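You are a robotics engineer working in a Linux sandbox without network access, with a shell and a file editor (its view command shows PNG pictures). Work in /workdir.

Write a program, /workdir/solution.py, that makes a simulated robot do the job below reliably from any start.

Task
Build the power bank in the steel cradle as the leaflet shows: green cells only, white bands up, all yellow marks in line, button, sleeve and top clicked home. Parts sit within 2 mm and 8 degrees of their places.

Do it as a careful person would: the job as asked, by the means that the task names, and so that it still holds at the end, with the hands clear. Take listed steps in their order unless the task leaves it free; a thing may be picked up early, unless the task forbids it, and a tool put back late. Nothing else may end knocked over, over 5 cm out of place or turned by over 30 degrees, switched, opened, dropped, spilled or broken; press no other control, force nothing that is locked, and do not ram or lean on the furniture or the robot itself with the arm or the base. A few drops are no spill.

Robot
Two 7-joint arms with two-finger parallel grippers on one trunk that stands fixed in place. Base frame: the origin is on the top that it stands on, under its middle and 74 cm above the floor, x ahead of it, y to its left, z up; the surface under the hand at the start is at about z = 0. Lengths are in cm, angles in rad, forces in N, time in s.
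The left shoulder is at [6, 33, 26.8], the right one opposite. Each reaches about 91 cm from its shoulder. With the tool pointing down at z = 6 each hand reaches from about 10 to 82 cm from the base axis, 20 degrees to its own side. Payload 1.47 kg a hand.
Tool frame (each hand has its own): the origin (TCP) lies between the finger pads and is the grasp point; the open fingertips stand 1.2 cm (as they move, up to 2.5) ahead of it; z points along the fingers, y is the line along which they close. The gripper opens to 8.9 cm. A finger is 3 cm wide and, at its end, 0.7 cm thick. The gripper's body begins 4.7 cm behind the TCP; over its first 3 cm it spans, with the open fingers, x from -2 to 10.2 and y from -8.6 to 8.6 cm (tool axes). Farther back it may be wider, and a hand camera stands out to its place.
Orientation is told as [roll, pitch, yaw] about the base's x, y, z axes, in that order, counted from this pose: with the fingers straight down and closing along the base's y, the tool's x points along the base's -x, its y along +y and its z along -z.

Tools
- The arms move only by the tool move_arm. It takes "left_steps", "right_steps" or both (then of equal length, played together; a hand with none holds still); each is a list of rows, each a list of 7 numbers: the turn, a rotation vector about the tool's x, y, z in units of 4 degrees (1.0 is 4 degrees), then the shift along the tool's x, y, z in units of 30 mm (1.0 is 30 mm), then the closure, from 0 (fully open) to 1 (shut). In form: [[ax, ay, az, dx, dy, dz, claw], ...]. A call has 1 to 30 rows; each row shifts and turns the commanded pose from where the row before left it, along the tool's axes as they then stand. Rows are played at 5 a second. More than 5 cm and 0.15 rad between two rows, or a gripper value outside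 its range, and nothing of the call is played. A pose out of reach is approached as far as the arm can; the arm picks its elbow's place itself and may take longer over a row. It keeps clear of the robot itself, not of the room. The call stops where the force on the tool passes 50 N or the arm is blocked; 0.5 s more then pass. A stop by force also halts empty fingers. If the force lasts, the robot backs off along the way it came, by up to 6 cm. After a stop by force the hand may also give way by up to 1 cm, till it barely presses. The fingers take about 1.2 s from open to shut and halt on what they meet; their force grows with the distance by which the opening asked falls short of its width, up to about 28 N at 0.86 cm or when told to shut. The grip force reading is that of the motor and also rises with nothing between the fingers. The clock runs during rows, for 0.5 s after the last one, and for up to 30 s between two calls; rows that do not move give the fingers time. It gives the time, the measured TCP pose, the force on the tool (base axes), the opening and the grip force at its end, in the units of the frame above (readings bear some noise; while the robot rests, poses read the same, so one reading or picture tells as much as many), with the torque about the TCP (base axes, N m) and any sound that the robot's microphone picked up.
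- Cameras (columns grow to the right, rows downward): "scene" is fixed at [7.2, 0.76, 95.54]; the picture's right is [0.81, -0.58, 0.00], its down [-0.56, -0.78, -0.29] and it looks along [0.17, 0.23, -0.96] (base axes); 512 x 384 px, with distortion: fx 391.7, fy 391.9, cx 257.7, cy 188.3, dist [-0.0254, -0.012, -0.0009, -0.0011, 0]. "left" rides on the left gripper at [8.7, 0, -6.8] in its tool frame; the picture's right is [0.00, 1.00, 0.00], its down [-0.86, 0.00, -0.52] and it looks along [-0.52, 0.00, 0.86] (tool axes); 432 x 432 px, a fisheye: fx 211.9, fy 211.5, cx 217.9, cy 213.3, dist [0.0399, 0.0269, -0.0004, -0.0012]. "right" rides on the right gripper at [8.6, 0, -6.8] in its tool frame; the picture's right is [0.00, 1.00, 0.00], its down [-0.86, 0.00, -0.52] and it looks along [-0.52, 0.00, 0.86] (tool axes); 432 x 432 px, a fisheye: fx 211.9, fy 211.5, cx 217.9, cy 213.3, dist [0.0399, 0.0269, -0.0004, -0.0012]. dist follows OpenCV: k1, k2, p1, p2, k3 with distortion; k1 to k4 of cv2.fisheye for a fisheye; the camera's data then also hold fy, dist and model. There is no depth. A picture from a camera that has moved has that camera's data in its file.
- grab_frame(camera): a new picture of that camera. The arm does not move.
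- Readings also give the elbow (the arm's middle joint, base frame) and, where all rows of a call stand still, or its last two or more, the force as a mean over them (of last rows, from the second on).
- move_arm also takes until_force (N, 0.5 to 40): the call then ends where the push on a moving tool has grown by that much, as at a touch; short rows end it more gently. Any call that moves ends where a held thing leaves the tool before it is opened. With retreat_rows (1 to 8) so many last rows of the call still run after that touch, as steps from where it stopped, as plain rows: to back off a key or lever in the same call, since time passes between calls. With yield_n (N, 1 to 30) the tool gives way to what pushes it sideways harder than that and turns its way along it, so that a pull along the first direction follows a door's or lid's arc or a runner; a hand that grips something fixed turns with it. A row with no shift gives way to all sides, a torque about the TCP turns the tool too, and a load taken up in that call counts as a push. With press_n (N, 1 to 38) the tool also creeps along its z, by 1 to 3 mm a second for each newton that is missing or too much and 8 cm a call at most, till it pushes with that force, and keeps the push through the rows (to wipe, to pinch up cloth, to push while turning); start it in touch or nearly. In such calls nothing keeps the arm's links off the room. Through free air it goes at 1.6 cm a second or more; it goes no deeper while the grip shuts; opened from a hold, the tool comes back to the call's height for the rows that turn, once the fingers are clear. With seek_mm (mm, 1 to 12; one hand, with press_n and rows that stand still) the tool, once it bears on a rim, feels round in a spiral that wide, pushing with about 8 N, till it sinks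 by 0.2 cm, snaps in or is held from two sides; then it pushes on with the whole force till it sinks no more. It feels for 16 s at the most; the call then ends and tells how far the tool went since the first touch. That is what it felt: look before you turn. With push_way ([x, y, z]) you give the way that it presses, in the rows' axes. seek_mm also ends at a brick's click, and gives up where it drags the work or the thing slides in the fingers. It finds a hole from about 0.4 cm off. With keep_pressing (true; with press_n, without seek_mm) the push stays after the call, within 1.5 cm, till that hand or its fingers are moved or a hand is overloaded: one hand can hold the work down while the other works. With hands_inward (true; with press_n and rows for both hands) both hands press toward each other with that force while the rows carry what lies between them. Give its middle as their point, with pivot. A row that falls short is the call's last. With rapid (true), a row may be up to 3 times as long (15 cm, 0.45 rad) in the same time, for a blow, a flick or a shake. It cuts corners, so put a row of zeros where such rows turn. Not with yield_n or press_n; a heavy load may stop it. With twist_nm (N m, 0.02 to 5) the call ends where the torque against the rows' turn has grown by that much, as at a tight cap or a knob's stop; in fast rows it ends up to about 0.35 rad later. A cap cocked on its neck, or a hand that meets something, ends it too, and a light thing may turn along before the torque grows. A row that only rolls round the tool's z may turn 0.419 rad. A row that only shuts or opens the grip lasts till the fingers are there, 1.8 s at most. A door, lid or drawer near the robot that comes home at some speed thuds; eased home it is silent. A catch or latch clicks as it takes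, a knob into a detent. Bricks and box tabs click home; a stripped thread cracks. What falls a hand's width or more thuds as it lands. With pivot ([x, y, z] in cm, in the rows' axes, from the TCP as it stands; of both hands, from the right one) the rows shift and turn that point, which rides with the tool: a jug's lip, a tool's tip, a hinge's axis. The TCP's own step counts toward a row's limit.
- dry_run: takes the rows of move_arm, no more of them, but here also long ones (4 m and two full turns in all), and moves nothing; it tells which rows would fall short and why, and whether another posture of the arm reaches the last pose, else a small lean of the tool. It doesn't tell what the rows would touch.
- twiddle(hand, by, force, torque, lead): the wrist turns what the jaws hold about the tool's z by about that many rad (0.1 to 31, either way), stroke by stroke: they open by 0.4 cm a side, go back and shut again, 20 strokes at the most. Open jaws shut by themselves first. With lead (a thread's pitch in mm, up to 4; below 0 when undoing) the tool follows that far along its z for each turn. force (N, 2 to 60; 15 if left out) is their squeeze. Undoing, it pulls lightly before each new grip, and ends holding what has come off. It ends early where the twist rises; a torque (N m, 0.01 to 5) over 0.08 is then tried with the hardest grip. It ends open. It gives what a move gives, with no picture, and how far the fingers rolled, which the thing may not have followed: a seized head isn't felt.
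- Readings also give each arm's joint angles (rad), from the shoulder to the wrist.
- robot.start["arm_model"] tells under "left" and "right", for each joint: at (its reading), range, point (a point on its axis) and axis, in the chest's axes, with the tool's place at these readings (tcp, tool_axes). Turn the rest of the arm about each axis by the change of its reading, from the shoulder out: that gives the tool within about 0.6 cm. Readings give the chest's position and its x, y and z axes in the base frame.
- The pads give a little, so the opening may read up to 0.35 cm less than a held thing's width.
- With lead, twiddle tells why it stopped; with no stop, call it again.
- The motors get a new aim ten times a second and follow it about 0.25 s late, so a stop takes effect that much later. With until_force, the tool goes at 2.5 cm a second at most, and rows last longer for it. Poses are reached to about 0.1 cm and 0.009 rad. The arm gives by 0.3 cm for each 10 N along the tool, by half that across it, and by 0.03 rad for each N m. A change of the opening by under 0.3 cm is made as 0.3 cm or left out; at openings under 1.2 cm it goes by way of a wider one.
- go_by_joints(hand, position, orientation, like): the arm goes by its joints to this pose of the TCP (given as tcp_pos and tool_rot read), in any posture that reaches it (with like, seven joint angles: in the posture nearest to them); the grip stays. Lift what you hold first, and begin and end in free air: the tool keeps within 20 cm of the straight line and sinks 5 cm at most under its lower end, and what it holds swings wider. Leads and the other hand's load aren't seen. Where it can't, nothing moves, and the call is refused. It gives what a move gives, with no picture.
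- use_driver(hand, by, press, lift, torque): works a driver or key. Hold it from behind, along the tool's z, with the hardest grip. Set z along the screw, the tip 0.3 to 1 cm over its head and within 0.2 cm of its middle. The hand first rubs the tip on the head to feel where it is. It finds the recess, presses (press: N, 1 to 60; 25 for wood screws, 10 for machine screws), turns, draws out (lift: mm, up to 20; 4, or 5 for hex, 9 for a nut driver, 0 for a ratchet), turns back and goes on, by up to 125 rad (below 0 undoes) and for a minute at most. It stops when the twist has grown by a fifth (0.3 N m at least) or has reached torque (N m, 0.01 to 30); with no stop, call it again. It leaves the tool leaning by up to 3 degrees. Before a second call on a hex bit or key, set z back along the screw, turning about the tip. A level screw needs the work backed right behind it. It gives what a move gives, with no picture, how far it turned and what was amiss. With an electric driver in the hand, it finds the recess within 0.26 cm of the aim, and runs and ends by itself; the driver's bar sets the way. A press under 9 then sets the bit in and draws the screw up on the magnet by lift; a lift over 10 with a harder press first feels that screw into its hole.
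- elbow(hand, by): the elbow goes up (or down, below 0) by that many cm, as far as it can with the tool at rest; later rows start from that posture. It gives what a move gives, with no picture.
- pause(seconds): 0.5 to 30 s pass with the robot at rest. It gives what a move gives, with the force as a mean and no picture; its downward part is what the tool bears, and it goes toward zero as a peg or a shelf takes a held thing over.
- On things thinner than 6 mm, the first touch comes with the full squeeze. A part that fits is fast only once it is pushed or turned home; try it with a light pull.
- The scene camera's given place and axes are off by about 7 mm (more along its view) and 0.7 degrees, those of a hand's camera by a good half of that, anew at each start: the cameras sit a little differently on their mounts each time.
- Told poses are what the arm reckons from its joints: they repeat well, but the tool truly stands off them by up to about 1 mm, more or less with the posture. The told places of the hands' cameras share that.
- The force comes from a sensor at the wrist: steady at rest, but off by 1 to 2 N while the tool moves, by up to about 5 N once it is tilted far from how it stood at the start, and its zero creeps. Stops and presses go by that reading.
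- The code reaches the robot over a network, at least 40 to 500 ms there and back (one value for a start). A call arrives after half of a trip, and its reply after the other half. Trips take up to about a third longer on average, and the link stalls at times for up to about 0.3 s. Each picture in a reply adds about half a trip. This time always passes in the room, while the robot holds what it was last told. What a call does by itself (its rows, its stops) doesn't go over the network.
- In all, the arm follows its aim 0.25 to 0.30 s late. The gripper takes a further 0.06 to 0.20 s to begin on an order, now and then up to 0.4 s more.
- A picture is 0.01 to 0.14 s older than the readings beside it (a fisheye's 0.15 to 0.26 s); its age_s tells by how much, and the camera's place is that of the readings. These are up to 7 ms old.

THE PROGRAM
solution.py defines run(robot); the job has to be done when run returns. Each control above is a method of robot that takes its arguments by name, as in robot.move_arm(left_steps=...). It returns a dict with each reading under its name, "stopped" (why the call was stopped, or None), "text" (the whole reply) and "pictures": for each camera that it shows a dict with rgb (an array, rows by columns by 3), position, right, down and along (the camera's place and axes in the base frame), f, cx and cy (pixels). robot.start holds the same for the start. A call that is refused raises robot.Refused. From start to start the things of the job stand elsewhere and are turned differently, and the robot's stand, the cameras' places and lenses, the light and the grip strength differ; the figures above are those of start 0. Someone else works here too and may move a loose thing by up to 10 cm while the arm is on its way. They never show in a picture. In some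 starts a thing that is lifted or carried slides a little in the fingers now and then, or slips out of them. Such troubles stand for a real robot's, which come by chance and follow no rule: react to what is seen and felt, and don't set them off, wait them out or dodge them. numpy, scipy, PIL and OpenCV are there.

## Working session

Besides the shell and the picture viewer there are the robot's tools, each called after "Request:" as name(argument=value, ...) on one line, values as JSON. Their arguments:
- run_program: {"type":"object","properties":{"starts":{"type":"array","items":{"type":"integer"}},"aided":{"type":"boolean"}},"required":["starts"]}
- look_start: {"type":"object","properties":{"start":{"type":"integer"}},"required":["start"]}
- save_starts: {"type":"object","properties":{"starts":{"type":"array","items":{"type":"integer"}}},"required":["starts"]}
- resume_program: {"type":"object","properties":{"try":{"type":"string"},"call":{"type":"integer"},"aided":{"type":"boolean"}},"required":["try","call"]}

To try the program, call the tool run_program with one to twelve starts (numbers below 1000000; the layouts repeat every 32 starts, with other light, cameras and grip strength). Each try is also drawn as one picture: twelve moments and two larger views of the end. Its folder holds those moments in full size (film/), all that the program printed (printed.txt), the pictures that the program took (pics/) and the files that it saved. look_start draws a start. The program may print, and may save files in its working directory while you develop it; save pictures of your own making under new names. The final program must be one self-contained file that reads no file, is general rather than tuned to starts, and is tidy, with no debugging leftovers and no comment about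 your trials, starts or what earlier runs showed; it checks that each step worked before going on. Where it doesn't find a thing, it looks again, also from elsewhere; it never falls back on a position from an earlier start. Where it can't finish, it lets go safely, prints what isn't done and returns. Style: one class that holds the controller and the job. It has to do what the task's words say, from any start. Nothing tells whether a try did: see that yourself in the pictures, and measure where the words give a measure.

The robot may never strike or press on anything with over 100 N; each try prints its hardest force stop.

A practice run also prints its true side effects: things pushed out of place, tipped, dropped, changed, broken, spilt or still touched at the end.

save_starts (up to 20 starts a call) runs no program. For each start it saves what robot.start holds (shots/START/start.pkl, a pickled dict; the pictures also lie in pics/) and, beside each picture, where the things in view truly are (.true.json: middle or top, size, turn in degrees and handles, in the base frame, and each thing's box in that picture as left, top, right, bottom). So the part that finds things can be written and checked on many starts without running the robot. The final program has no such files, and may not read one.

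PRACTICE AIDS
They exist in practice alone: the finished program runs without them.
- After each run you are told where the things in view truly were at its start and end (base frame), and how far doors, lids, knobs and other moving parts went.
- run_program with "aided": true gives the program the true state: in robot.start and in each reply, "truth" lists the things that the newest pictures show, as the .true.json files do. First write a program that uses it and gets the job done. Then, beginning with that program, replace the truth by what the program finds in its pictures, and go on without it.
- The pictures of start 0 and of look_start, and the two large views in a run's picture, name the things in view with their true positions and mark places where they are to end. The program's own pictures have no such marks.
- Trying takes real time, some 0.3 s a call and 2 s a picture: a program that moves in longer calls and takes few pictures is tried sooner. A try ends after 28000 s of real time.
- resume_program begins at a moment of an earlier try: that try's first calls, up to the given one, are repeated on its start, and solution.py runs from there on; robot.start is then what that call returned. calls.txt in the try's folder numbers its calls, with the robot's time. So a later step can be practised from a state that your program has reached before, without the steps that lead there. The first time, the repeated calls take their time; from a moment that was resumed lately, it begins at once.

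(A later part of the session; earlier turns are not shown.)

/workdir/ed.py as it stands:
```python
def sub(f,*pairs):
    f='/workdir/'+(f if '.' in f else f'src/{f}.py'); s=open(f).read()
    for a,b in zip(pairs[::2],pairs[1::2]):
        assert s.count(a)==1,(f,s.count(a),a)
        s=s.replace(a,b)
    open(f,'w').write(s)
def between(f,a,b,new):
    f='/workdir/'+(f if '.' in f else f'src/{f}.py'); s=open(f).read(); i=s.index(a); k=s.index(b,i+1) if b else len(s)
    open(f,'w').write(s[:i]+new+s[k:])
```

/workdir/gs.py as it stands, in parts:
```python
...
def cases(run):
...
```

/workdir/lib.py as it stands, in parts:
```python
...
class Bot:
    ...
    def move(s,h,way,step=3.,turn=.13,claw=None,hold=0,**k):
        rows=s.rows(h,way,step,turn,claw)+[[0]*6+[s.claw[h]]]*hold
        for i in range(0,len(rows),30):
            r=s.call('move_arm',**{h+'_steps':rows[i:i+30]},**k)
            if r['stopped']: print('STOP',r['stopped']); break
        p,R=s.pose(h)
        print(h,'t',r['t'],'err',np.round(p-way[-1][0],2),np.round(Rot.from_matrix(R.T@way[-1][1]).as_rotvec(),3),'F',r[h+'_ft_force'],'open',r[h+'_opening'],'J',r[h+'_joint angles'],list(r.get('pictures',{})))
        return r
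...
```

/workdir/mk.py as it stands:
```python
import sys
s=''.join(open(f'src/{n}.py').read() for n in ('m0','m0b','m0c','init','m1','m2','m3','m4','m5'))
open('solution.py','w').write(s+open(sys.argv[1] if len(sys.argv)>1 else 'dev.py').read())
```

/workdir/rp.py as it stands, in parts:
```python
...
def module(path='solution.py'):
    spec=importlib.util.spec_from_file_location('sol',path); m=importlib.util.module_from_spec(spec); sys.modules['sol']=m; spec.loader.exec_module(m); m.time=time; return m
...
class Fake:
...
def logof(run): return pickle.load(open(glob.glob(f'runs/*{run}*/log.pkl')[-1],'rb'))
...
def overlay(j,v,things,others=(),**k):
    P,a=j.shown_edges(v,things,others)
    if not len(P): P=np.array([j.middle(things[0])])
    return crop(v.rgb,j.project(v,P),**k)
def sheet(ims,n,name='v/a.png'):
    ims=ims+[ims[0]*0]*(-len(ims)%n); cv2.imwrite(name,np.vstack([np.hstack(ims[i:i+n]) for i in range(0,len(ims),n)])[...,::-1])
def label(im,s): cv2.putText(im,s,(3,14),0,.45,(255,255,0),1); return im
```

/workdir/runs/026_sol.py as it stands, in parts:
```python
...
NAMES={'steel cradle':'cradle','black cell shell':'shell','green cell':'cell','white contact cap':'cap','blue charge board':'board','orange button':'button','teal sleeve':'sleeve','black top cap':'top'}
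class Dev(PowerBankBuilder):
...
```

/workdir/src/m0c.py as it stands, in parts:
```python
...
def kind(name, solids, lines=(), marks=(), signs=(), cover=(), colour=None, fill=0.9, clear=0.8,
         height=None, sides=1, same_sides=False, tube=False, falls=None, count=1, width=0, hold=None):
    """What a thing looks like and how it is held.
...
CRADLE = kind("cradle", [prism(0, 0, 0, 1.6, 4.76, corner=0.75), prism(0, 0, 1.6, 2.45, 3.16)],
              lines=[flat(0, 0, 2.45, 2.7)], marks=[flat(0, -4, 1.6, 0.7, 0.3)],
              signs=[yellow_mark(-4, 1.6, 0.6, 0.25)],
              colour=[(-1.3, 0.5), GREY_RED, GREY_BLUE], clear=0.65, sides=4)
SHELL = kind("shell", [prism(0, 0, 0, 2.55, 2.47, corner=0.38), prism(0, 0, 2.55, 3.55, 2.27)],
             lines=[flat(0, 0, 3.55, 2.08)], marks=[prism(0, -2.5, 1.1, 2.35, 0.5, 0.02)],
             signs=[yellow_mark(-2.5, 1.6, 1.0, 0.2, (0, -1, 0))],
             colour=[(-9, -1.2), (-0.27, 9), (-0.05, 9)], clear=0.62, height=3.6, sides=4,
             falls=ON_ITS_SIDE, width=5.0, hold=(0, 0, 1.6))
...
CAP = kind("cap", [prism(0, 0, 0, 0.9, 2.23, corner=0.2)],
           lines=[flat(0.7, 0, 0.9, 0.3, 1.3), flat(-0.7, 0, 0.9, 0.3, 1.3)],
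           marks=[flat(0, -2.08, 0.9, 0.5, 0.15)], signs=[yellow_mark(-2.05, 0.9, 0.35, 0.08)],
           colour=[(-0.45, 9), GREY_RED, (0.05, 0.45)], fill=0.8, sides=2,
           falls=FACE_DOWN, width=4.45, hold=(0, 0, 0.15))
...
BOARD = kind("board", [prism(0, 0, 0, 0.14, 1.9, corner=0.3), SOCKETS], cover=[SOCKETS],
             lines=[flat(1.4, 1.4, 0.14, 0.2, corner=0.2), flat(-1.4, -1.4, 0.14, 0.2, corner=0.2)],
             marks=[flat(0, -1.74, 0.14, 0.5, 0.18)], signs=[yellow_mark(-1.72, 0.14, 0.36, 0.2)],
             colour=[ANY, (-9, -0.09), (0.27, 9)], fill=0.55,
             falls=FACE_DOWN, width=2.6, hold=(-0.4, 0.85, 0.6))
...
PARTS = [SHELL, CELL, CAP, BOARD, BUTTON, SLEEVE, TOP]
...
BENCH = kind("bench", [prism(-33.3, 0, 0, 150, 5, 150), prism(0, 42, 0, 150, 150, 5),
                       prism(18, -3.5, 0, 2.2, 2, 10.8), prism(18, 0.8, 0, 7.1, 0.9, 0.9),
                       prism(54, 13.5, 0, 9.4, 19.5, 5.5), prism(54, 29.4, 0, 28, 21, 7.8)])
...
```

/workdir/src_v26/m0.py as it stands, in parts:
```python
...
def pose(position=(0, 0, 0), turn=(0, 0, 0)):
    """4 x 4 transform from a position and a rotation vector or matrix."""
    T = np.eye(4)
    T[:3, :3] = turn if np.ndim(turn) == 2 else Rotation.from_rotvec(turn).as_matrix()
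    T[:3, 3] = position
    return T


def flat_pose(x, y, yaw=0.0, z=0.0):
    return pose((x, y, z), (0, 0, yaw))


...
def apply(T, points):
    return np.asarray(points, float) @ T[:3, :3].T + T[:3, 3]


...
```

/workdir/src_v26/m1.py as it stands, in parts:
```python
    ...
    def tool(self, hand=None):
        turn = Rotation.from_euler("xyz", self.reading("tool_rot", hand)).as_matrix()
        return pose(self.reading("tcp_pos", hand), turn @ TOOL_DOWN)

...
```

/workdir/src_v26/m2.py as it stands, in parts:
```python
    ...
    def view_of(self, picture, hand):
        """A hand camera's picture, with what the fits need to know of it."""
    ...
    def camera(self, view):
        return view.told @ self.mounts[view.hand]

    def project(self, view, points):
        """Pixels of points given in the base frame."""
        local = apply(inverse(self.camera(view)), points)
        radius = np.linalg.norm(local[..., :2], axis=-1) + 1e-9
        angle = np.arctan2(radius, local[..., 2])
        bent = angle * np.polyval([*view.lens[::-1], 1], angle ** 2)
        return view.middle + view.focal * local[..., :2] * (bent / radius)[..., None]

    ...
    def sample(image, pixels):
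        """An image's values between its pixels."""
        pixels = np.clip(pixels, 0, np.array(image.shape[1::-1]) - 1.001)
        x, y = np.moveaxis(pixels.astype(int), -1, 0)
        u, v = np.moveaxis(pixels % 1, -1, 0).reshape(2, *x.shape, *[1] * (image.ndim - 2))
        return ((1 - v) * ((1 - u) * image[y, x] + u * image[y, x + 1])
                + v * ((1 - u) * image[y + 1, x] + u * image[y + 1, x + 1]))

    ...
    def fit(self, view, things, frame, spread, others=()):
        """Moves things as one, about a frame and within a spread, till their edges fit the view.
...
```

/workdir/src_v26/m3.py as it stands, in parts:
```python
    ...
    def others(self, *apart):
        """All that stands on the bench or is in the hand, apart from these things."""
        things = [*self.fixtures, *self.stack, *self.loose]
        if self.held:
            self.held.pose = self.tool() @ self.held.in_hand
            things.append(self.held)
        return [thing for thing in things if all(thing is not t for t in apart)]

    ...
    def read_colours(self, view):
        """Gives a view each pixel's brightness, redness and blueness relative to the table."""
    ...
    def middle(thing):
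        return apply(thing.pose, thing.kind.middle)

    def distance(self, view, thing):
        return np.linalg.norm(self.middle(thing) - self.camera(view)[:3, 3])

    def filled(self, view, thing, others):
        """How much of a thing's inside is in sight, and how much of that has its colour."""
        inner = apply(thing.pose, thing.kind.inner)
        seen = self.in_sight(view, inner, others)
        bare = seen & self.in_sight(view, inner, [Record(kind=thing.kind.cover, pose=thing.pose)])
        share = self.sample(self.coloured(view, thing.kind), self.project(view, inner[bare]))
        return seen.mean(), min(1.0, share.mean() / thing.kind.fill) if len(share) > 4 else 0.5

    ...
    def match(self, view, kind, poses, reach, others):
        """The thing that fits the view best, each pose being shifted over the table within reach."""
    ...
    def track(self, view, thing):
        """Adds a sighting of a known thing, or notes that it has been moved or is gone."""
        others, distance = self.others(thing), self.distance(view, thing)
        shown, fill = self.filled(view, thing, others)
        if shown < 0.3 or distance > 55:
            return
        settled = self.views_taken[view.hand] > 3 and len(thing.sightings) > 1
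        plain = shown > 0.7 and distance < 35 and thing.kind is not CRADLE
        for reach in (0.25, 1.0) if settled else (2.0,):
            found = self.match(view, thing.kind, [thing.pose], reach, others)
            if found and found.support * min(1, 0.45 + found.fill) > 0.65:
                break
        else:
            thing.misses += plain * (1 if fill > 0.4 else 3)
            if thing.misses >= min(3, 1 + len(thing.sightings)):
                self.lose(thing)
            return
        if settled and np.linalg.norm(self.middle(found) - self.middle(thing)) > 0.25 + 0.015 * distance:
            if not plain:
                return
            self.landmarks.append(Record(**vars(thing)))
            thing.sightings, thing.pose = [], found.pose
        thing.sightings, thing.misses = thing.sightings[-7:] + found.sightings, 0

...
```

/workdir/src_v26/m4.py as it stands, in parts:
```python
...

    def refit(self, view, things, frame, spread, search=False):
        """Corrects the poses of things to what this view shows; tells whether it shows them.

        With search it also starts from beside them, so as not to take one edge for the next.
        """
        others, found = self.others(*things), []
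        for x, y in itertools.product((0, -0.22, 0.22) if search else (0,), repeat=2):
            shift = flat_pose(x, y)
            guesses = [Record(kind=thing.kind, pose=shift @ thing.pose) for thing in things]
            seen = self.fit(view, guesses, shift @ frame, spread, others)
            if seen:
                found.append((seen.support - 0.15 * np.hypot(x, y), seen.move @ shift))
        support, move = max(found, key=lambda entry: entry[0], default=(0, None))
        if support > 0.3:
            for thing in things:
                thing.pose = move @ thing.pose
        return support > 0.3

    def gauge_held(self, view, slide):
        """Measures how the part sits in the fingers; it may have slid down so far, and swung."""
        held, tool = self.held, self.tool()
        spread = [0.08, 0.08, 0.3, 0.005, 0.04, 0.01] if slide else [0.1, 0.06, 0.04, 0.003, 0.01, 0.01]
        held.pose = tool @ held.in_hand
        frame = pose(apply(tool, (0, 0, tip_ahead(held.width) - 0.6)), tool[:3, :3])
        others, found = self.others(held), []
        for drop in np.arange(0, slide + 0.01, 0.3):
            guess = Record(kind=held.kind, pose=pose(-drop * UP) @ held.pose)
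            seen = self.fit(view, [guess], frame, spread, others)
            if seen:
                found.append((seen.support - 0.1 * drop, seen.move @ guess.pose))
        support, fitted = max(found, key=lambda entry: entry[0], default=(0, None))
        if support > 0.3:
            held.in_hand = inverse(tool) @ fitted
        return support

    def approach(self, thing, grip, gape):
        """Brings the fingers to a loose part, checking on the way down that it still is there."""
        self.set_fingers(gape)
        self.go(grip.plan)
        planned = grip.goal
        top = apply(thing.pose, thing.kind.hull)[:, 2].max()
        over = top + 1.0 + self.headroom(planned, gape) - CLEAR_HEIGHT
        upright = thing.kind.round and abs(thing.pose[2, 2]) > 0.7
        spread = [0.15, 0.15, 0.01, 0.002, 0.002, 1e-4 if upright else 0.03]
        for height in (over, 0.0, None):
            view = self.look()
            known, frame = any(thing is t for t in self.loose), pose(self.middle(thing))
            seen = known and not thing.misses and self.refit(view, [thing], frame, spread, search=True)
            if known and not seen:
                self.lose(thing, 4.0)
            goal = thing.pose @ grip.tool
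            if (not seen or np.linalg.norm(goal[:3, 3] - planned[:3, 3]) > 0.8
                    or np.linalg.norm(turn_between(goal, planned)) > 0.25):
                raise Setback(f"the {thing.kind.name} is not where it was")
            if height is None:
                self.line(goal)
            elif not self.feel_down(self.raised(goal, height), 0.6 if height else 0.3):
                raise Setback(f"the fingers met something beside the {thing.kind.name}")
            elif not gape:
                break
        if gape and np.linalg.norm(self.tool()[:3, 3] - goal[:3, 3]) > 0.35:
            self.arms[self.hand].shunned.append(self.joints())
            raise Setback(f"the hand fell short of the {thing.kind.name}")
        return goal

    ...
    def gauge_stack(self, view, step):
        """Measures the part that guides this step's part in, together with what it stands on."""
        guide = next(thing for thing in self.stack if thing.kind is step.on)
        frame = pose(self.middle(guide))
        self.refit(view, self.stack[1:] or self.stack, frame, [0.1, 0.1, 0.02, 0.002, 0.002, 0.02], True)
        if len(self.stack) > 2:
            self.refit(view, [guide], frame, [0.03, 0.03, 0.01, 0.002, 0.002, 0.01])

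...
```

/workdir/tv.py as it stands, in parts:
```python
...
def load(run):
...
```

Request:
resume_program(try="026_start2033", call=239, aided=true)

```text
start 2033: the program ran to its end; ended at 1089 s after 239 calls; force stops 0; side effects: none; picture: runs/027_start2033/film.png
truly, at the start (base frame, cm): black cell shell middle [19.3, 65.8, 1.8], turned 131.0 degrees; green cell middle [19.6, 49.4, 3.3], turned 59.0 degrees; green cell middle [24.4, 53.4, 3.3], turned 96.0 degrees; green cell middle [22.1, 44.9, 3.3], turned 114.0 degrees; green cell middle [44.9, 32.2, 3.3], turned 156.0 degrees; white contact cap middle [42.2, 42.4, 0.8], turned -10.0 degrees; blue charge board middle [19.6, 34.7, 0.8], turned -2.0 degrees; orange button middle [41.5, 36.9, 0.6], turned -37.0 degrees; teal sleeve middle [36.7, 60.2, 2.7], turned -72.0 degrees; black top cap middle [8.5, 51.1, 0.6], turned -21.0 degrees; bench meter middle [46.1, 6.5, 4.0], turned -90.0 degrees; bench supply middle [46.1, -7.0, 4.0], turned -90.0 degrees; wiring chart middle [62.0, -7.0, 14.0], turned -90.0 degrees; blue test plug middle [34.1, 6.6, 0.6], turned -90.0 degrees; yellow test plug middle [34.1, 11.4, 0.6], turned -90.0 degrees; blue test plug middle [34.1, -4.6, 0.6], turned -90.0 degrees
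truly, at the end (base frame, cm): black cell shell middle [32.6, 47.0, 3.4], turned -90.0 degrees; blue charge board middle [32.5, 47.0, 9.4], turned -90.0 degrees; orange button middle [31.7, 47.0, 9.8], turned -10.0 degrees; teal sleeve middle [32.6, 47.0, 6.9], turned -90.0 degrees; black top cap middle [32.6, 47.0, 9.7], turned -90.0 degrees
stack 11 setbacks 1
```

```bash
cd /workdir; sed -n '70,130p' runs/027_start2033/dev.txt | cut -c1-200
```

```text
Setback: the board slipped out of the fingers.
[244 t624 p52] look_for 150 True [10.58  6.88 15.  ] lack ['board'] n 4 cpu 4.0
[248 t633 p53] look_for 135 True [ -6.22 -12.18  15.01] lack [] n 4 cpu 3.6
[248 t633 p53]   turning left board err [-0.12 -0.06 -0.05] -89.9 tilt 180/180 lean -0 -> -0 w 3.8 worth 1.3 room 3.7 q5 0.2 cpu 4.9
[248 t633 p53]   turning right board err [-0.12 -0.06 -0.05] -89.9 tilt 180/180 lean 20 -> 20 w 3.8 worth 0.1 room 2.5 q5 -0.2 cpu 3.2
[248 t633 p53] == take left board err [-0.12 -0.06 -0.05] -89.9 tilt 180/180 [9.78 1.45 0.75] cost 1.0 room 3.7 tries 0
[262 t664 p57]   held s0.66 [-0.02 -0.01 -0.01] [-0.    0.03  0.02] board err [-0.03  0.01 -0.04] -90.1 tilt 180/180
[263 t666 p57]   route 3 zmax 15 lean 1 cpu 0.1
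[267 t682 p57]     move_arm  tcp [-12.29  -8.23   2.6 ] foot 1.50 F [-0.5 -0.1 -0.7] op 3.75 ['stopped in row 11 (left hand): touch']
[268 t683 p57]     move_arm  tcp [-12.33  -8.21   2.6 ] foot 1.50 F [-0.4  0.1  0. ] op 3.75 ['stopped in row 3 (left hand): touch']
[271 t688 p57] LOSE board [-12.29  -8.21   0.75] 0 board err [-22.09  -9.63  -0.05] -59.9 tilt 180/180
[273 t689 p58]   put down [-12.3   -8.28  11.17] [(array([-12.24,  -8.24,   0.8 ]), 180)]
[278 t703 p59] look_for 50 True [ -4.18 -21.16  14.99] lack [] n 4 cpu 3.5
[278 t703 p59]   turning left board err [-0.    0.01 -0.05] -89.8 tilt 180/180 lean -40 -> 70 w 3.8 worth 5.3 room 4.0 q5 1.0 cpu 19.0
[278 t703 p59] == take left board err [-0.    0.01 -0.05] -89.8 tilt 180/180 [-12.24  -8.23   0.75] cost 0.9 room 4.0 tries 0
[293 t748 p63]   held s0.65 [-0.04 -0.01 -0.  ] [-0.01 -0.02  0.08] board err [ 0.09 -0.18 -0.02] -89.2 tilt 180/180
[294 t752 p63]   route 3 zmax 14 lean 70 cpu 0.1
[300 t767 p63]     move_arm  tcp [-15.86 -11.05   3.27] foot 1.97 F [0.8 3.6 3.3] op 3.8 ['stopped in row 10 (left hand): touch']
[301 t768 p63]     move_arm  tcp [-15.82 -11.07   3.26] foot 1.97 F [1.1 3.  3.3] op 3.8 ['stopped in row 3 (left hand): touch']
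[304 t773 p63] LOSE board [-15.3   -8.18   2.23] 0 board err [-2.73 -0.22  1.43] 91.5 tilt 70/180
[306 t774 p64]   put down [-15.82 -11.12  10.97] [(array([-15.59,  -9.1 ,   0.8 ]), 0)]
[310 t782 p65] look_for 47 True [ -7.24 -24.23  15.02] lack [] n 4 cpu 3.8
[310 t782 p65] == take left board err [ 0.09  0.05 -0.05] 0.5 tilt 0/0 [-15.49  -9.06   0.75] cost 1.9 room 1.5 tries 2
[325 t809 p69]   held s0.80 [ 0.   -0.01  0.02] [-0.01 -0.15  0.14] board err [ 0.05 -0.   -0.08] -0.2 tilt 0/0
[334 t825 p70]   held s0.67 [-0.    0.04  0.09] [-0.    0.14  0.04] board err [-0.02 -0.03 -0.14] -0.5 tilt 0/0
[334 t825 p70]   stack [0.04 0.02] moved [0.05 0.02] cap err [ 0.03 -0.03  0.01] 0.5 tilt 0/0
[338 t832 p71]   held s0.70 [-0.01 -0.01 -0.03] [-0.01 -0.08  0.07] board err [-0.01 -0.03 -0.1 ] -0.6 tilt 0/0
[338 t832 p71]   stack [0.07 0.02] moved [0.02 0.01] cap err [ 0.06 -0.03  0.01] 0.2 tilt 0/0
[340 t840 p71]     move_arm  tcp [-0.3   0.93 11.8 ] foot 8.58 F [ 0.  -0.2 -0.6] op 2.6 ['stopped in row 11 (left hand): touch']
[341 t842 p71]     move_arm  tcp [-0.31  0.89 11.8 ] foot 8.57 F [ 0.1  0.3 -0.3] op 2.6 ['stopped in row 3 (left hand): touch']
[346 t847 p72]   stack [0.07 0.03] moved [-0.01  0.01] cap err [-0.05 -0.02  0.01] -0.5 tilt 0/0
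[346 t847 p72]   DONE True board err [-0.05 -0.03 -0.1 ] -0.5 tilt 0/0 sup 0.70 [ 0.   -0.   -0.01  0.    0.01  0.  ] fill 1.00 1.00
[346 t847 p72] == take left button err [-0.08 -0.08 -0.05] 0.0 tilt 0/0 [10.03  8.88  0.55] cost 0.8 room 4.0 tries 2
[360 t876 p76]   held s0.43 [-0.01  0.   -0.  ] [-0.   -0.01 -0.01] button err [ 0.07 -0.04 -0.05] 0.0 tilt 0/0
[361 t879 p76]   route 3 zmax 16 lean 1 cpu 0.0
[367 t886 p77]   held s0.46 [-0.01  0.   -0.05] [ 0.   -0.04 -0.  ] button err [-0.01 -0.1   0.01] 0.0 tilt 0/1
[367 t886 p77]   stack [ 0.06 -0.78] moved [-0.03 -0.03] board err [-0.08 -0.06 -0.11] -0.5 tilt 0/0
[371 t893 p78]   held s0.69 [-0.    0.01  0.02] [ 0.    0.04 -0.01] button err [ 0.02 -0.1   0.05] 0.0 tilt 0/0
[371 t893 p78]   stack [ 0.06 -0.79] moved [ 0.01 -0.  ] board err [-0.07 -0.06 -0.11] -0.7 tilt 0/0
[373 t899 p78]     move_arm  tcp [ 0.08 -1.79 12.02] foot 9.32 F [0.  0.  0.5] op 1.15 ['stopped in row 10 (left hand): touch']
[374 t901 p78]     move_arm  tcp [ 0.05 -1.75 12.03] foot 9.33 F [-0.1 -0.4 -0.2] op 1.15 ['stopped in row 4 (left hand): touch']
[375 t903 p78]     move_arm {'press_n': 9} tcp [ 0.01 -1.64 11.88] foot 9.18 F [-1.7 -0.3  8.7] op 1.15 ['heard: snap']
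[376 t905 p78]     move_arm {'press_n': 1.5} tcp [ 0.07 -1.78 11.89] foot 9.19 F [-0.1  0.3  1.7] op 1.15 []
[381 t911 p79]   stack [ 0.04 -0.75] moved [-0.02  0.04] board err [ 0.01 -0.12 -0.1 ] 0.3 tilt 0/0
[381 t911 p79]   DONE True button err [ 0.03 -0.1  -0.05] 0.0 tilt 0/0 sup 0.93 [ 0.   -0.   -0.    0.01 -0.01  0.  ] fill 1.00 1.00
[381 t911 p79] == take left sleeve err [-0.05  0.04 -0.  ] 1.1 tilt 0/0 [-13.23   4.18   2.7 ] cost 0.8 room 3.8 tries 2
[396 t941 p83]   held s0.71 [0.05 0.03 0.  ] [-0.    0.17  0.04] sleeve err [0.06 0.06 0.  ] 0.2 tilt 0/0
[402 t950 p84]   held s0.73 [ 0.04  0.03 -0.01] [0.   0.29 0.13] sleeve err [ 0.01  0.02 -0.01] -0.7 tilt 1/1
[402 t950 p84]   stack [0.   0.03] moved [-0.02  0.01] cap err [-0.   -0.09  0.01] 0.3 tilt 0/0
[406 t957 p85]   held s0.73 [ 0.   -0.    0.01] [ 0.07  0.05 -0.01] sleeve err [-0.04 -0.    0.01] -0.6 tilt 0/1
[406 t957 p85]   stack [0.04 0.03] moved [0.04 0.  ] cap err [ 0.04 -0.08  0.01] 0.5 tilt 0/0
[408 t962 p85]     move_arm  tcp [ 0.12  0.12 14.33] foot 8.67 F [-0.9 -0.1  0.2] op 4.99 ['stopped in row 6 (left hand): touch']
[409 t963 p85]     move_arm  tcp [ 0.09  0.16 14.32] foot 8.66 F [-0.5 -0.1 -1. ] op 4.99 ['stopped in row 3 (left hand): touch']
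[410 t966 p85]     move_arm {'press_n': 8} tcp [ 0.09  0.1  11.4 ] foot 5.74 F [-0.6 -0.1 -1.1] op 4.99 []
[411 t967 p85]     move_arm {'press_n': 1.5} tcp [ 0.09  0.13 10.89] foot 5.23 F [-0.7 -0.1 -1.1] op 4.99 []
[412 t970 p85]     move_arm {'press_n': 8, 'seek_mm': 3} tcp [ 0.03  0.07 10.  ] foot 4.34 F [-0.7 -0.7  0.1] op 4.99 ['the left tool went since the first touch: [-0.01, 0.03, -0.7]', 'stopped in row 
[413 t972 p85]     move_arm {'press_n': 1.5} tcp [0.02 0.09 9.99] foot 4.33 F [-0.6 -0.4  1.8] op 4.99 []
[418 t980 p85]     move_arm  tcp [ 0.03  0.08 12.07]  F [-1.1 -0.1  0.4] op 4.21 ['stopped in row 13 (left hand): touch']
[419 t982 p85]     move_arm  tcp [ 0.03  0.07 12.08]  F [-0.9 -0.4  0.6] op 4.21 ['stopped in row 3 (left hand): touch']
[420 t984 p85]     move_arm {'press_n': 9} tcp [-0.01  0.11 12.02]  F [-1.8 -0.1  9.4] op 4.23 []
[421 t986 p85]     move_arm {'press_n': 15} tcp [-0.05  0.12 11.99]  F [-1.4 -0.7 15.2] op 4.32 []
```

```bash
cd /workdir; grep -h -B3 -A1 "not where it was" runs/02[56]_start*/dev.txt | grep -E "LOSE|not where" | cut -c1-150 | grep LOSE; grep -c "not where" runs/02[56]_start*/dev.txt; sed -n '/p54\]/,/p78\]/p' runs/026_start2024/dev.txt | cut -c1-170 | head -40
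```

```text
[308 t768 p57] LOSE board [-13.07  -7.42   0.75] 8 board err [ 0.07 -0.05 -0.05] -0.5 tilt 0/0
[348 t920 p71] LOSE sleeve [-10.46 -11.54   2.7 ] 8 sleeve err [7.45 5.21 0.01] -6.0 tilt 0/0
[258 t682 p56] LOSE cap [  3.66 -15.93   0.45] 8 cap err [-0.04  0.01  0.  ] -0.2 tilt 0/0
[288 t770 p61] LOSE cap [  3.68 -15.9    0.45] 4 cap err [-0.06 -0.    0.  ] -0.0 tilt 0/0
[351 t946 p71] LOSE cap [-18.71   3.5    0.45] 3 cap err [-0.07  0.02 -0.01] 0.4 tilt 0/0
[369 t994 p76] LOSE cap [-18.71   3.54   0.45] 4 cap err [-0.07  0.08 -0.01] 0.5 tilt 0/0
[33 t133 p8] LOSE shell [ -3.73 -13.62   1.8 ] 7 shell err [ 0.04 -0.09  0.  ] 1.2 tilt 0/0
[296 t820 p64] LOSE cell [10.9   6.94  0.88] 4 cell err [ 5.31 -4.86 -0.03] 0.0 tilt 90/90
[263 t700 p54] LOSE cap [-12.4   -8.17   0.45] 3 cap err [-1.82 -5.64  0.  ] -0.2 tilt 0/0
runs/025_start2016/dev.txt:0
runs/025_start2018/dev.txt:0
runs/025_start2022/dev.txt:0
runs/025_start2034/dev.txt:1
runs/025_start2036/dev.txt:0
runs/025_start2046/dev.txt:0
runs/026_start2021/dev.txt:1
runs/026_start2024/dev.txt:4
runs/026_start2028/dev.txt:0
runs/026_start2029/dev.txt:3
runs/026_start2033/dev.txt:0
runs/026_start2037/dev.txt:0
runs/026_start2039/dev.txt:0
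runs/026_start2040/dev.txt:0
runs/026_start2047/dev.txt:1
```

```bash
cd /workdir; cat gs.py | head -40; cat > tk.py <<'E'
import rp,pickle,glob,numpy as np
m=rp.module(); globals().update({k:v for k,v in vars(m).items() if not k.startswith('__')})
KN={k.name:k for k in PARTS+[CRADLE]}
def scene(run,p):
    start,log=rp.logof(run); j=m.Dev(rp.Fake(start,[],0)); n=0
    dumps=pickle.load(open(glob.glob(f'runs/*{run}*/dumps.pkl')[-1],'rb'))
    for c,a,r in log:
        if r is None: continue
        j.state.update(r)
        if c=='grab_frame':
            n+=1
            if n==p: break
    j.hand=a['camera']; j.truth=r['truth']
    d=min([d for d in dumps if d['hand']==j.hand],key=lambda d:abs(d['n']-p)); j.mounts[j.hand]=d['mount']
    before=[x for x in dumps if x['n']<p] or dumps[:1]
    j.stack=[Record(kind=KN[k],pose=T,seat=s,sightings=[]) for k,T,s in before[-1]['stack']]
    j.fixtures=[Record(kind=BENCH,pose=j.stack[0].pose)]
    j.loose=[]
    for t in j.truth:
        k=KN.get(m.NAMES.get(t['name']))
        if k and k is not CRADLE and t['centre'][2]<3.35 and t['tilt']<5: j.loose.append(Record(kind=k,pose=flat_pose(*t['centre'][:2],np.radians(t['yaw'])),sightings=[1,1],misses=0))
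    v=j.view_of(r['pictures'][j.hand],j.hand); j.read_colours(v)
    return j,v
if __name__=='__main__':
  ims=[]
  for run,p,k in [('026_start2024',56,CAP),('026_start2024',61,CAP),('026_start2024',71,CAP),('026_start2024',76,CAP),('025_start2034',57,BOARD),('026_start2029',8,SHELL)]:
    j,v=scene(run,p); t=[t for t in j.loose if t.kind is k][0]; o=j.others(t)
    print(run,p,'filled',np.array(j.filled(v,t,o)),'d %.1f'%j.distance(v,t),'tool z %.1f'%j.tool()[2,3],end=' ')
    for reach in (.25,1.):
        f=j.match(v,k,[t.pose],reach,o); print(f and np.array([f.support,f.fill,*(f.pose[:2,3]-t.pose[:2,3])]),end=' ')
    inner=apply(t.pose,k.inner); print(np.percentile(j.sample(v.shades,j.project(v,inner)),(10,50,90),axis=0).T.round(2).tolist())
    ims.append(rp.label(rp.overlay(j,v,[f or t],o,size=330,gamma=1),f'{run} {p}'))
  rp.sheet(ims,3)
E
python3 tk.py
```

```text
from rp import *
m=module()
K={k.name:k for k in m.PARTS+[m.BENCH,m.LEAFLET,m.CRADLE]}
def cases(run):
    start,log=logof(run); j=m.Dev(Fake(start,log,0)); j.say=lambda *a:None
    pics=[r for c,a,r in log if c=='grab_frame']
    for d in pickle.load(open(f'runs/{run}/dumps.pkl','rb')):
        r=pics[d['n']-1]; j.hand=d['hand']; j.mounts[j.hand]=d['mount']; j.truth=r['truth']
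        v=j.view_of(r['pictures'][j.hand],j.hand); v.robot=d['robot']
        def reset(d=d):
            j.stack=[m.Record(kind=K[n],pose=T.copy(),seat=s,sightings=[]) for n,T,s in d['stack']]
            j.fixtures=[m.Record(kind=K[n],pose=T) for n,T in d['others']]
        reset(); yield j,v,m.STEPS[d['step']],d,reset
if __name__=='__main__':
  ims=[]
  for run in sys.argv[1:]:
    for j,v,step,d,reset in cases(run):
        if d['step']<5: continue
        out=[]
        for off in [(0,0),(.25,0),(-.25,0),(0,.25),(0,-.25)]:
            reset(); sh=m.pose(j.stack[0].pose[:3,:2]@off)
            for t in j.stack[1:]: t.pose=sh@t.pose
            g=next(t for t in j.stack if t.kind is step.on)
            s=j.refit(v,j.stack[1:],m.pose(j.middle(g)),[0.1,0.1,0.02,0.002,0.002,0.02])
            e=j.err(g).split('[')[1].split()[:2] if j.err(g) else '??'
            out.append('%.2f(%s,%s)'%(s.support if s else 0,e[0],e[1]))
            if off==(0,0) and (run[-4:],d['n']) in [('2016',75),('2016',76),('2016',77),('2016',78),('2034',72),('2034',73),('2034',74),('2016',83)]: ims.append(label(overlay(j,v,j.stack[1:],j.fixtures,size=360),str(d['n'])))
        print(run[-4:],d['n'],step.kind.name,s and s.count,*out)
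  sheet(ims,4)
026_start2024 56 filled [1. 1.] d 11.5 tool z 2.6 [0.59 1.   0.01 0.07] [0.59 1.   0.01 0.07] [[-0.18, -0.1, 0.0], [-0.05, -0.04, -0.03], [0.1, 0.12, 0.15]]
026_start2024 61 filled [1. 1.] d 11.5 tool z 2.6 [ 0.65  1.   -0.01  0.08] [ 0.65  1.   -0.01  0.08] [[-0.19, -0.11, -0.01], [-0.05, -0.04, -0.03], [0.11, 0.12, 0.14]]
026_start2024 71 filled [1. 1.] d 13.0 tool z 4.5 [0.63 1.   0.03 0.05] [0.63 1.   0.03 0.05] [[-0.18, -0.06, 0.11], [-0.05, -0.04, -0.03], [0.09, 0.11, 0.12]]
026_start2024 76 filled [1. 1.] d 11.4 tool z 2.6 [0.54 1.   0.05 0.05] [0.54 1.   0.05 0.05] [[-0.1, -0.03, 0.21], [-0.05, -0.04, -0.03], [0.1, 0.12, 0.13]]
025_start2034 57 filled [1.   0.38] d 12.3 tool z 3.1 [ 0.71  0.39  0.   -0.01] [ 0.71  0.39  0.   -0.01] [[-0.78, -0.49, 0.59], [-0.07, -0.03, -0.01], [0.03, 0.15, 0.3]]
026_start2029 8 filled [1.   0.28] d 11.6 tool z 3.4 [ 0.71  0.3  -0.11 -0.07] [ 0.71  0.3  -0.11 -0.07] [[-1.29, -1.11, -1.02], [-0.05, -0.04, -0.02], [0.06, 0.12, 0.14]]
```

View /workdir/v/a.png

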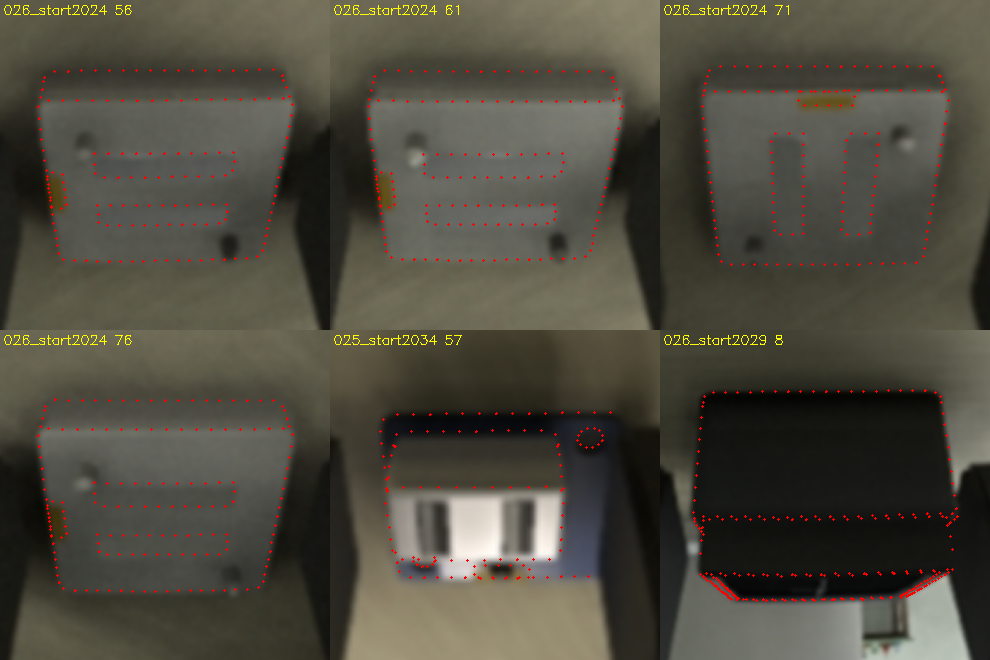

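```bash
cd /workdir; cat > tmp_c.py <<'E'
from tk import *
import sys
rng=np.random.default_rng(0); out=[]
for run in sys.argv[1:]:
    start,log=rp.logof(run); L=(start,log); rp_logof=rp.logof; rp.logof=lambda r:L
    st=dict(start); n=0; ps=[]
    for c,a,r in log:
        if r is None: continue
        st.update(r)
        if c=='grab_frame':
            n+=1; h=a['camera']
            if st[h+'_tcp_pos'][2]<11 and st[h+'_grip_force']<15 and n>6: ps.append(n)
    for p in ps[::2]:
        j,v=scene(run,p)
        if not j.loose: continue
        t=min(j.loose,key=lambda t:np.linalg.norm(t.pose[:2,3]-j.tool()[:2,3]))
        if np.linalg.norm(t.pose[:2,3]-j.tool()[:2,3])>2: continue
        def score(T,o):
            s=0
            for reach in (.25,1.):
                f=j.match(v,t.kind,[T],reach,o)
                if f: s=max(s,f.support*min(1,.45+f.fill))
            return s
        o=j.others(t); good=score(t.pose,o); bad=[]
        for k in range(3):
            a=rng.uniform(0,7); T=flat_pose(*(rng.uniform(3,6)*np.array([np.cos(a),np.sin(a)])))@t.pose
            if j.filled(v,Record(kind=t.kind,pose=T),o)[0]>.5: bad.append(score(T,o))
        out.append((t.kind.name,j.distance(v,t),good,max(bad,default=0)))
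    rp.logof=rp_logof
pickle.dump(out,open('/tmp/c_%s.pkl'%sys.argv[1],'wb'))
E
python3 tmp_c.py 026_start2021 026_start2024 026_start2028 026_start2029 025_start2034 & python3 tmp_c.py 026_start2037 026_start2039 026_start2040 026_start2047 025_start2016 027_start2033; wait; python3 - <<'E'
import pickle,glob,numpy as np
o=sum((pickle.load(open(f,'rb')) for f in glob.glob('/tmp/c_*.pkl')),[])
for k in sorted({x[0] for x in o}):
    a=np.array([x[1:] for x in o if x[0]==k]); print(k,len(a),'d',a[:,0].min().round(),a[:,0].max().round(),'good',np.sort(a[:,1])[:5].round(2),'bad',np.sort(a[:,2])[-5:].round(2))
E
```

```text
board 17 d 11.0 15.0 good [0.6  0.77 0.84 0.84 0.87] bad [0.15 0.19 0.21 0.21 0.24]
button 10 d 11.0 14.0 good [0.75 0.83 0.84 1.04 1.11] bad [0.1  0.12 0.17 0.26 0.52]
cap 18 d 11.0 15.0 good [0.59 0.65 0.69 0.72 0.73] bad [0.26 0.28 0.29 0.29 0.41]
cell 49 d 12.0 17.0 good [0.89 0.93 0.97 0.98 0.98] bad [0.33 0.34 0.34 0.42 0.61]
shell 20 d 11.0 19.0 good [0.69 0.71 0.74 0.77 0.82] bad [0.39 0.41 0.54 0.56 0.56]
sleeve 17 d 12.0 18.0 good [0.84 0.86 0.88 0.91 0.91] bad [0.29 0.3  0.33 0.36 0.53]
top 17 d 12.0 20.0 good [0.78 0.81 0.87 0.88 0.89] bad [0.31 0.38 0.4  0.41 0.44]
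```

```bash
cd /workdir; python3 - <<'E'
from ed import *
sub('m3',"""        for reach in (0.25, 1.0) if settled else (2.0,):
            found = self.match(view, thing.kind, [thing.pose], reach, others)
            if found and found.support * min(1, 0.45 + found.fill) > 0.65:
""","""        enough = np.interp(distance, (13, 20), (0.48, 0.65))  # close by, the hand's shadow dims it
        for reach in (0.25, 1.0) if settled else (2.0,):
            found = self.match(view, thing.kind, [thing.pose], reach, others)
            if found and found.support * min(1, 0.45 + found.fill) > enough:
""")
E
python3 mk.py; cat > tmp_b.py <<'E'
from gs import *
out=[]
for run in sys.argv[1:]:
    for j,v,step,d,reset in cases(run):
        g=next(t for t in j.stack if t.kind is step.on)
        c=[t for t in j.truth if m.NAMES.get(t['name'])==g.kind.name]
        if not c or len(j.stack)<2: continue
        true=np.array(c[0]['centre'][:2]); things=j.stack[1:]; frame=m.pose(j.middle(g)); others=j.others(*things); R=[]
        for x in (0,-.22,.22):
            for y in (0,-.22,.22):
                sh=m.flat_pose(x,y); gs_=[m.Record(kind=t.kind,pose=sh@t.pose) for t in things]
                s=j.fit(v,gs_,sh@frame,[0.1,0.1,0.02,0.002,0.002,0.02],others)
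                if s: R.append((x,y,s.support,s.count,*(m.apply(s.move@sh,j.middle(g))[:2]-true)))
        out.append(dict(run=run,n=d['n'],step=d['step'],k=len(things),prior=j.middle(g)[:2]-true,cradle=j.stack[0].pose[:2,3]+(j.stack[0].pose[:2,:2]@g.seat[:2,3])-true,R=np.array(R),eye=j.camera(v)[:2,3]-true))
pickle.dump(out,open('/tmp/b_%s.pkl'%sys.argv[1],'wb'))
E
python3 tmp_b.py 026_start2021 026_start2024 026_start2028 026_start2029 025_start2034 & python3 tmp_b.py 026_start2037 026_start2039 026_start2040 026_start2047 025_start2016 027_start2033; wait; cat > tmp_b2.py <<'E'
import pickle,glob,numpy as np
np.set_printoptions(precision=2,suppress=True,linewidth=200)
o=[x for x in sum((pickle.load(open(f,'rb')) for f in glob.glob('/tmp/b_*.pkl')),[]) if len(x['R'])]
print(len(o),'prior',np.percentile([np.linalg.norm(x['prior']) for x in o],(50,90,99,100)),'cradle',np.percentile([np.linalg.norm(x['cradle']) for x in o],(50,90,99,100)))
def ev(name,f):
    e=np.array([np.linalg.norm(x['R'][np.argmax(f(x,x['R'])),4:]) for x in o]); print(name,np.percentile(e,(50,90,99,100)),(e>.2).sum(),(e>.25).sum()); return e
for p in (0,.15,.3,.5,9): e=ev('start %s'%p,lambda x,R:R[:,2]-p*np.hypot(R[:,0],R[:,1]))
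for p in (.15,.3,.5,.8): ev('prior %s'%p,lambda x,R:R[:,2]-p*np.linalg.norm(R[:,4:]-x['prior'],axis=1))
for p in (.15,.3,.5,.8,1.2): ev('cradle %s'%p,lambda x,R:R[:,2]-p*np.linalg.norm(R[:,4:]-x['cradle'],axis=1))
for p in (1,2,4): ev('cradle2 %s'%p,lambda x,R:R[:,2]-p*np.linalg.norm(R[:,4:]-x['cradle'],axis=1)**2)
e=ev('now',lambda x,R:R[:,2]-.15*np.hypot(R[:,0],R[:,1]))
for x,ee in zip(o,e):
    if ee>.2:
        R=x['R']; b=np.argmin(np.linalg.norm(R[:,4:],axis=1)); w=np.argmax(R[:,2]-.15*np.hypot(R[:,0],R[:,1]))
        print(x['run'][-4:],x['n'],x['step'],x['k'],'prior',x['prior'],'cr',x['cradle'],'won',R[w,2:],'best',R[b,2:],'eye',x['eye'])
E
python3 tmp_b2.py
```

```text
295 prior [0.08 0.16 0.28 0.36] cradle [0.08 0.14 0.19 0.26]
start 0 [0.08 0.16 0.27 0.31] 10 4
start 0.15 [0.08 0.15 0.27 0.31] 8 4
start 0.3 [0.08 0.15 0.21 0.31] 7 3
start 0.5 [0.08 0.15 0.21 0.31] 6 2
start 9 [0.08 0.16 0.28 0.35] 8 4
prior 0.15 [0.08 0.16 0.27 0.31] 9 4
prior 0.3 [0.08 0.16 0.21 0.31] 6 2
prior 0.5 [0.08 0.16 0.21 0.31] 6 2
prior 0.8 [0.08 0.16 0.21 0.44] 7 3
cradle 0.15 [0.08 0.16 0.27 0.31] 10 4
cradle 0.3 [0.08 0.16 0.21 0.29] 8 2
cradle 0.5 [0.08 0.16 0.21 0.29] 8 2
cradle 0.8 [0.08 0.15 0.2  0.27] 5 1
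cradle 1.2 [0.08 0.15 0.19 0.27] 3 1
cradle2 1 [0.08 0.16 0.21 0.29] 8 2
cradle2 2 [0.08 0.16 0.2  0.27] 6 1
cradle2 4 [0.08 0.15 0.2  0.27] 5 1
now [0.08 0.15 0.27 0.31] 8 4
2037 18 1 2 prior [0.16 0.03] cr [ 0.13 -0.04] won [  0.62 329.     0.2    0.01] best [  0.49 329.     0.05   0.02] eye [ 1.15 -9.94]
2016 69 6 6 prior [0.04 0.18] cr [0.03 0.02] won [  0.59 254.     0.03   0.21] best [  0.32 249.    -0.03   0.  ] eye [-7.77  0.64]
2016 78 7 8 prior [0.06 0.19] cr [-0.03 -0.15] won [  0.6  539.     0.08  -0.26] best [  0.47 539.     0.08  -0.09] eye [ -3.04 -21.7 ]
2021 84 8 8 prior [ 0.02 -0.05] cr [-0.08 -0.07] won [  0.5  151.    -0.29  -0.05] best [  0.44 169.     0.02  -0.07] eye [ 8.53 -0.1 ]
2024 13 0 1 prior [0.06 0.11] cr [0.06 0.11] won [  0.56 234.    -0.02   0.2 ] best [  0.34 217.    -0.03  -0.12] eye [8.3  0.65]
2024 111 8 8 prior [-0.06  0.15] cr [-0.11 -0.07] won [  0.41 176.    -0.07   0.19] best [  0.35 163.    -0.08   0.12] eye [-0.66  8.55]
2029 101 5 5 prior [-0.02  0.07] cr [-0.02 -0.03] won [  0.54 283.     0.3    0.07] best [  0.46 262.    -0.03   0.04] eye [8.15 0.57]
2029 102 5 5 prior [0.3  0.07] cr [-0.02 -0.03] won [  0.47 213.     0.3    0.09] best [  0.43 185.    -0.     0.07] eye [8.36 0.54]
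```

```bash
cd /workdir; python3 - <<'E'
from ed import *
between('m4',"    def refit(","    def gauge_held",'''    def refit(self, view, things, frame, spread, home=None, tether=0.15):
        """Corrects the poses of things to what this view shows; tells whether it shows them.

        With home, a point that the frame should be near, it also starts from beside them, so as
        not to take one edge for the next; tether is what a cm from that point counts against a fit.
        """
        others, found = self.others(*things), []
        for x, y in itertools.product((0,) if home is None else (0, -0.22, 0.22), repeat=2):
            shift = flat_pose(x, y)
            guesses = [Record(kind=thing.kind, pose=shift @ thing.pose) for thing in things]
            seen = self.fit(view, guesses, shift @ frame, spread, others)
            if seen and seen.support > 0.3:
                move = seen.move @ shift
                away = 0 if home is None else np.linalg.norm((move @ frame)[:2, 3] - home[:2])
                found.append((seen.support - tether * away, move))
        for thing in things if found else ():
            thing.pose = max(found, key=lambda entry: entry[0])[1] @ thing.pose
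        return bool(found)

''')
sub('m4',"self.refit(view, [thing], frame, spread, search=True)","self.refit(view, [thing], frame, spread, frame[:3, 3])",
"""        frame = pose(self.middle(guide))
        self.refit(view, self.stack[1:] or self.stack, frame, [0.1, 0.1, 0.02, 0.002, 0.002, 0.02], True)
""","""        frame, home = pose(self.middle(guide)), (self.stack[0].pose @ guide.seat)[:3, 3]
        self.refit(view, self.stack[1:] or self.stack, frame, [0.1, 0.1, 0.02, 0.002, 0.002, 0.02], home, 0.9)
""")
E
python3 mk.py; sed -n '/p89\]/,/p102\]/p' runs/026_start2029/dev.txt | cut -c1-190; grep -h " held s" runs/02[567]_start*/dev.txt | awk -F'err' '{print $2, "|", $1}' | python3 -c "
import sys,re,numpy as np
L=[]
for l in sys.stdin:
    m=re.match(r'\s*\[(.*?)\]',l)
    if m and 'tilt' in l and '|' in l and l.index(']')<l.index('|'):
        e=np.array(m.group(1).split(),float); L.append((np.linalg.norm(e[:2]),l.strip()[:170]))
print(len(L),np.percentile([x[0] for x in L],(50,90,99)))
for x in sorted(L)[-14:]: print(x[1])"
```

```text
482 [0.07615773 0.13586686 0.23351766]
[-0.17  0.06 -0.05] 0.0 tilt 0/0 | [77 t202 p18]   held s0.86 [-0.06 -0.02  0.  ] [-0.01 -0.13  0.  ] cell
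[-0.18  0.02 -0.06] 0.0 tilt 0/0 | [134 t362 p31]   held s0.67 [ 0.   -0.03  0.01] [ 0.01 -0.05 -0.02] cell
[ 0.17 -0.07 -0.02] -0.2 tilt 1/0 | [61 t172 p10]   held s0.46 [-0.05 -0.05  0.02] [-0.01  0.4  -0.12] shell
[-0.17  0.08 -0.09] 0.0 tilt 0/1 | [181 t435 p38]   held s0.75 [-0.04  0.01  0.03] [-0.19 -0.02  0.  ] cell
[-0.19  0.02  0.  ] 0.1 tilt 0/0 | [206 t490 p44]   held s0.73 [ 0.   -0.07 -0.  ] [-0.   -0.04  0.02] cap
[-0.13 -0.14 -0.04] -0.4 tilt 1/0 | [212 t500 p45]   held s0.79 [0.04 0.02 0.06] [-0.01 -0.39  0.03] cap
[ 0.09 -0.18 -0.02] -89.2 tilt 180/180 | [293 t748 p63]   held s0.65 [-0.04 -0.01 -0.  ] [-0.01 -0.02  0.08] board
[-0.12  0.19 -0.1 ] 0.0 tilt 0/1 | [134 t332 p30]   held s0.79 [-0.03  0.02  0.07] [-0.27 -0.01  0.  ] cell
[-0.23  0.03 -0.03] -0.3 tilt 0/1 | [324 t827 p69]   held s0.73 [-0.01  0.01  0.04] [ 0.02  0.14 -0.07] board
[ 0.24 -0.01  0.27] 0.1 tilt 2/1 | [432 t1165 p91]   held s0.69 [-0.   -0.09  0.27] [-0.02  1.61  0.19] cap
[ 0.25 -0.    0.33] 0.4 tilt 0/2 | [454 t1220 p94]   held s0.71 [ 0.01  0.02 -0.02] [0.01 0.01 0.02] cap
[0.24 0.07 0.05] 0.3 tilt 1/0 | [495 t1826 p80]   held s0.60 [-0.04  0.01 -0.01] [-0.   -0.46  0.03] cap
[0.25 0.03 0.31] 0.4 tilt 0/2 | [450 t1213 p93]   held s0.68 [ 0.01 -0.03 -0.04] [0.01 0.32 0.05] cap
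[0.32 0.05 0.31] 0.4 tilt 0/2 | [436 t1172 p92]   held s0.73 [ 0.01  0.   -0.04] [0.01 0.4  0.05] cap
```

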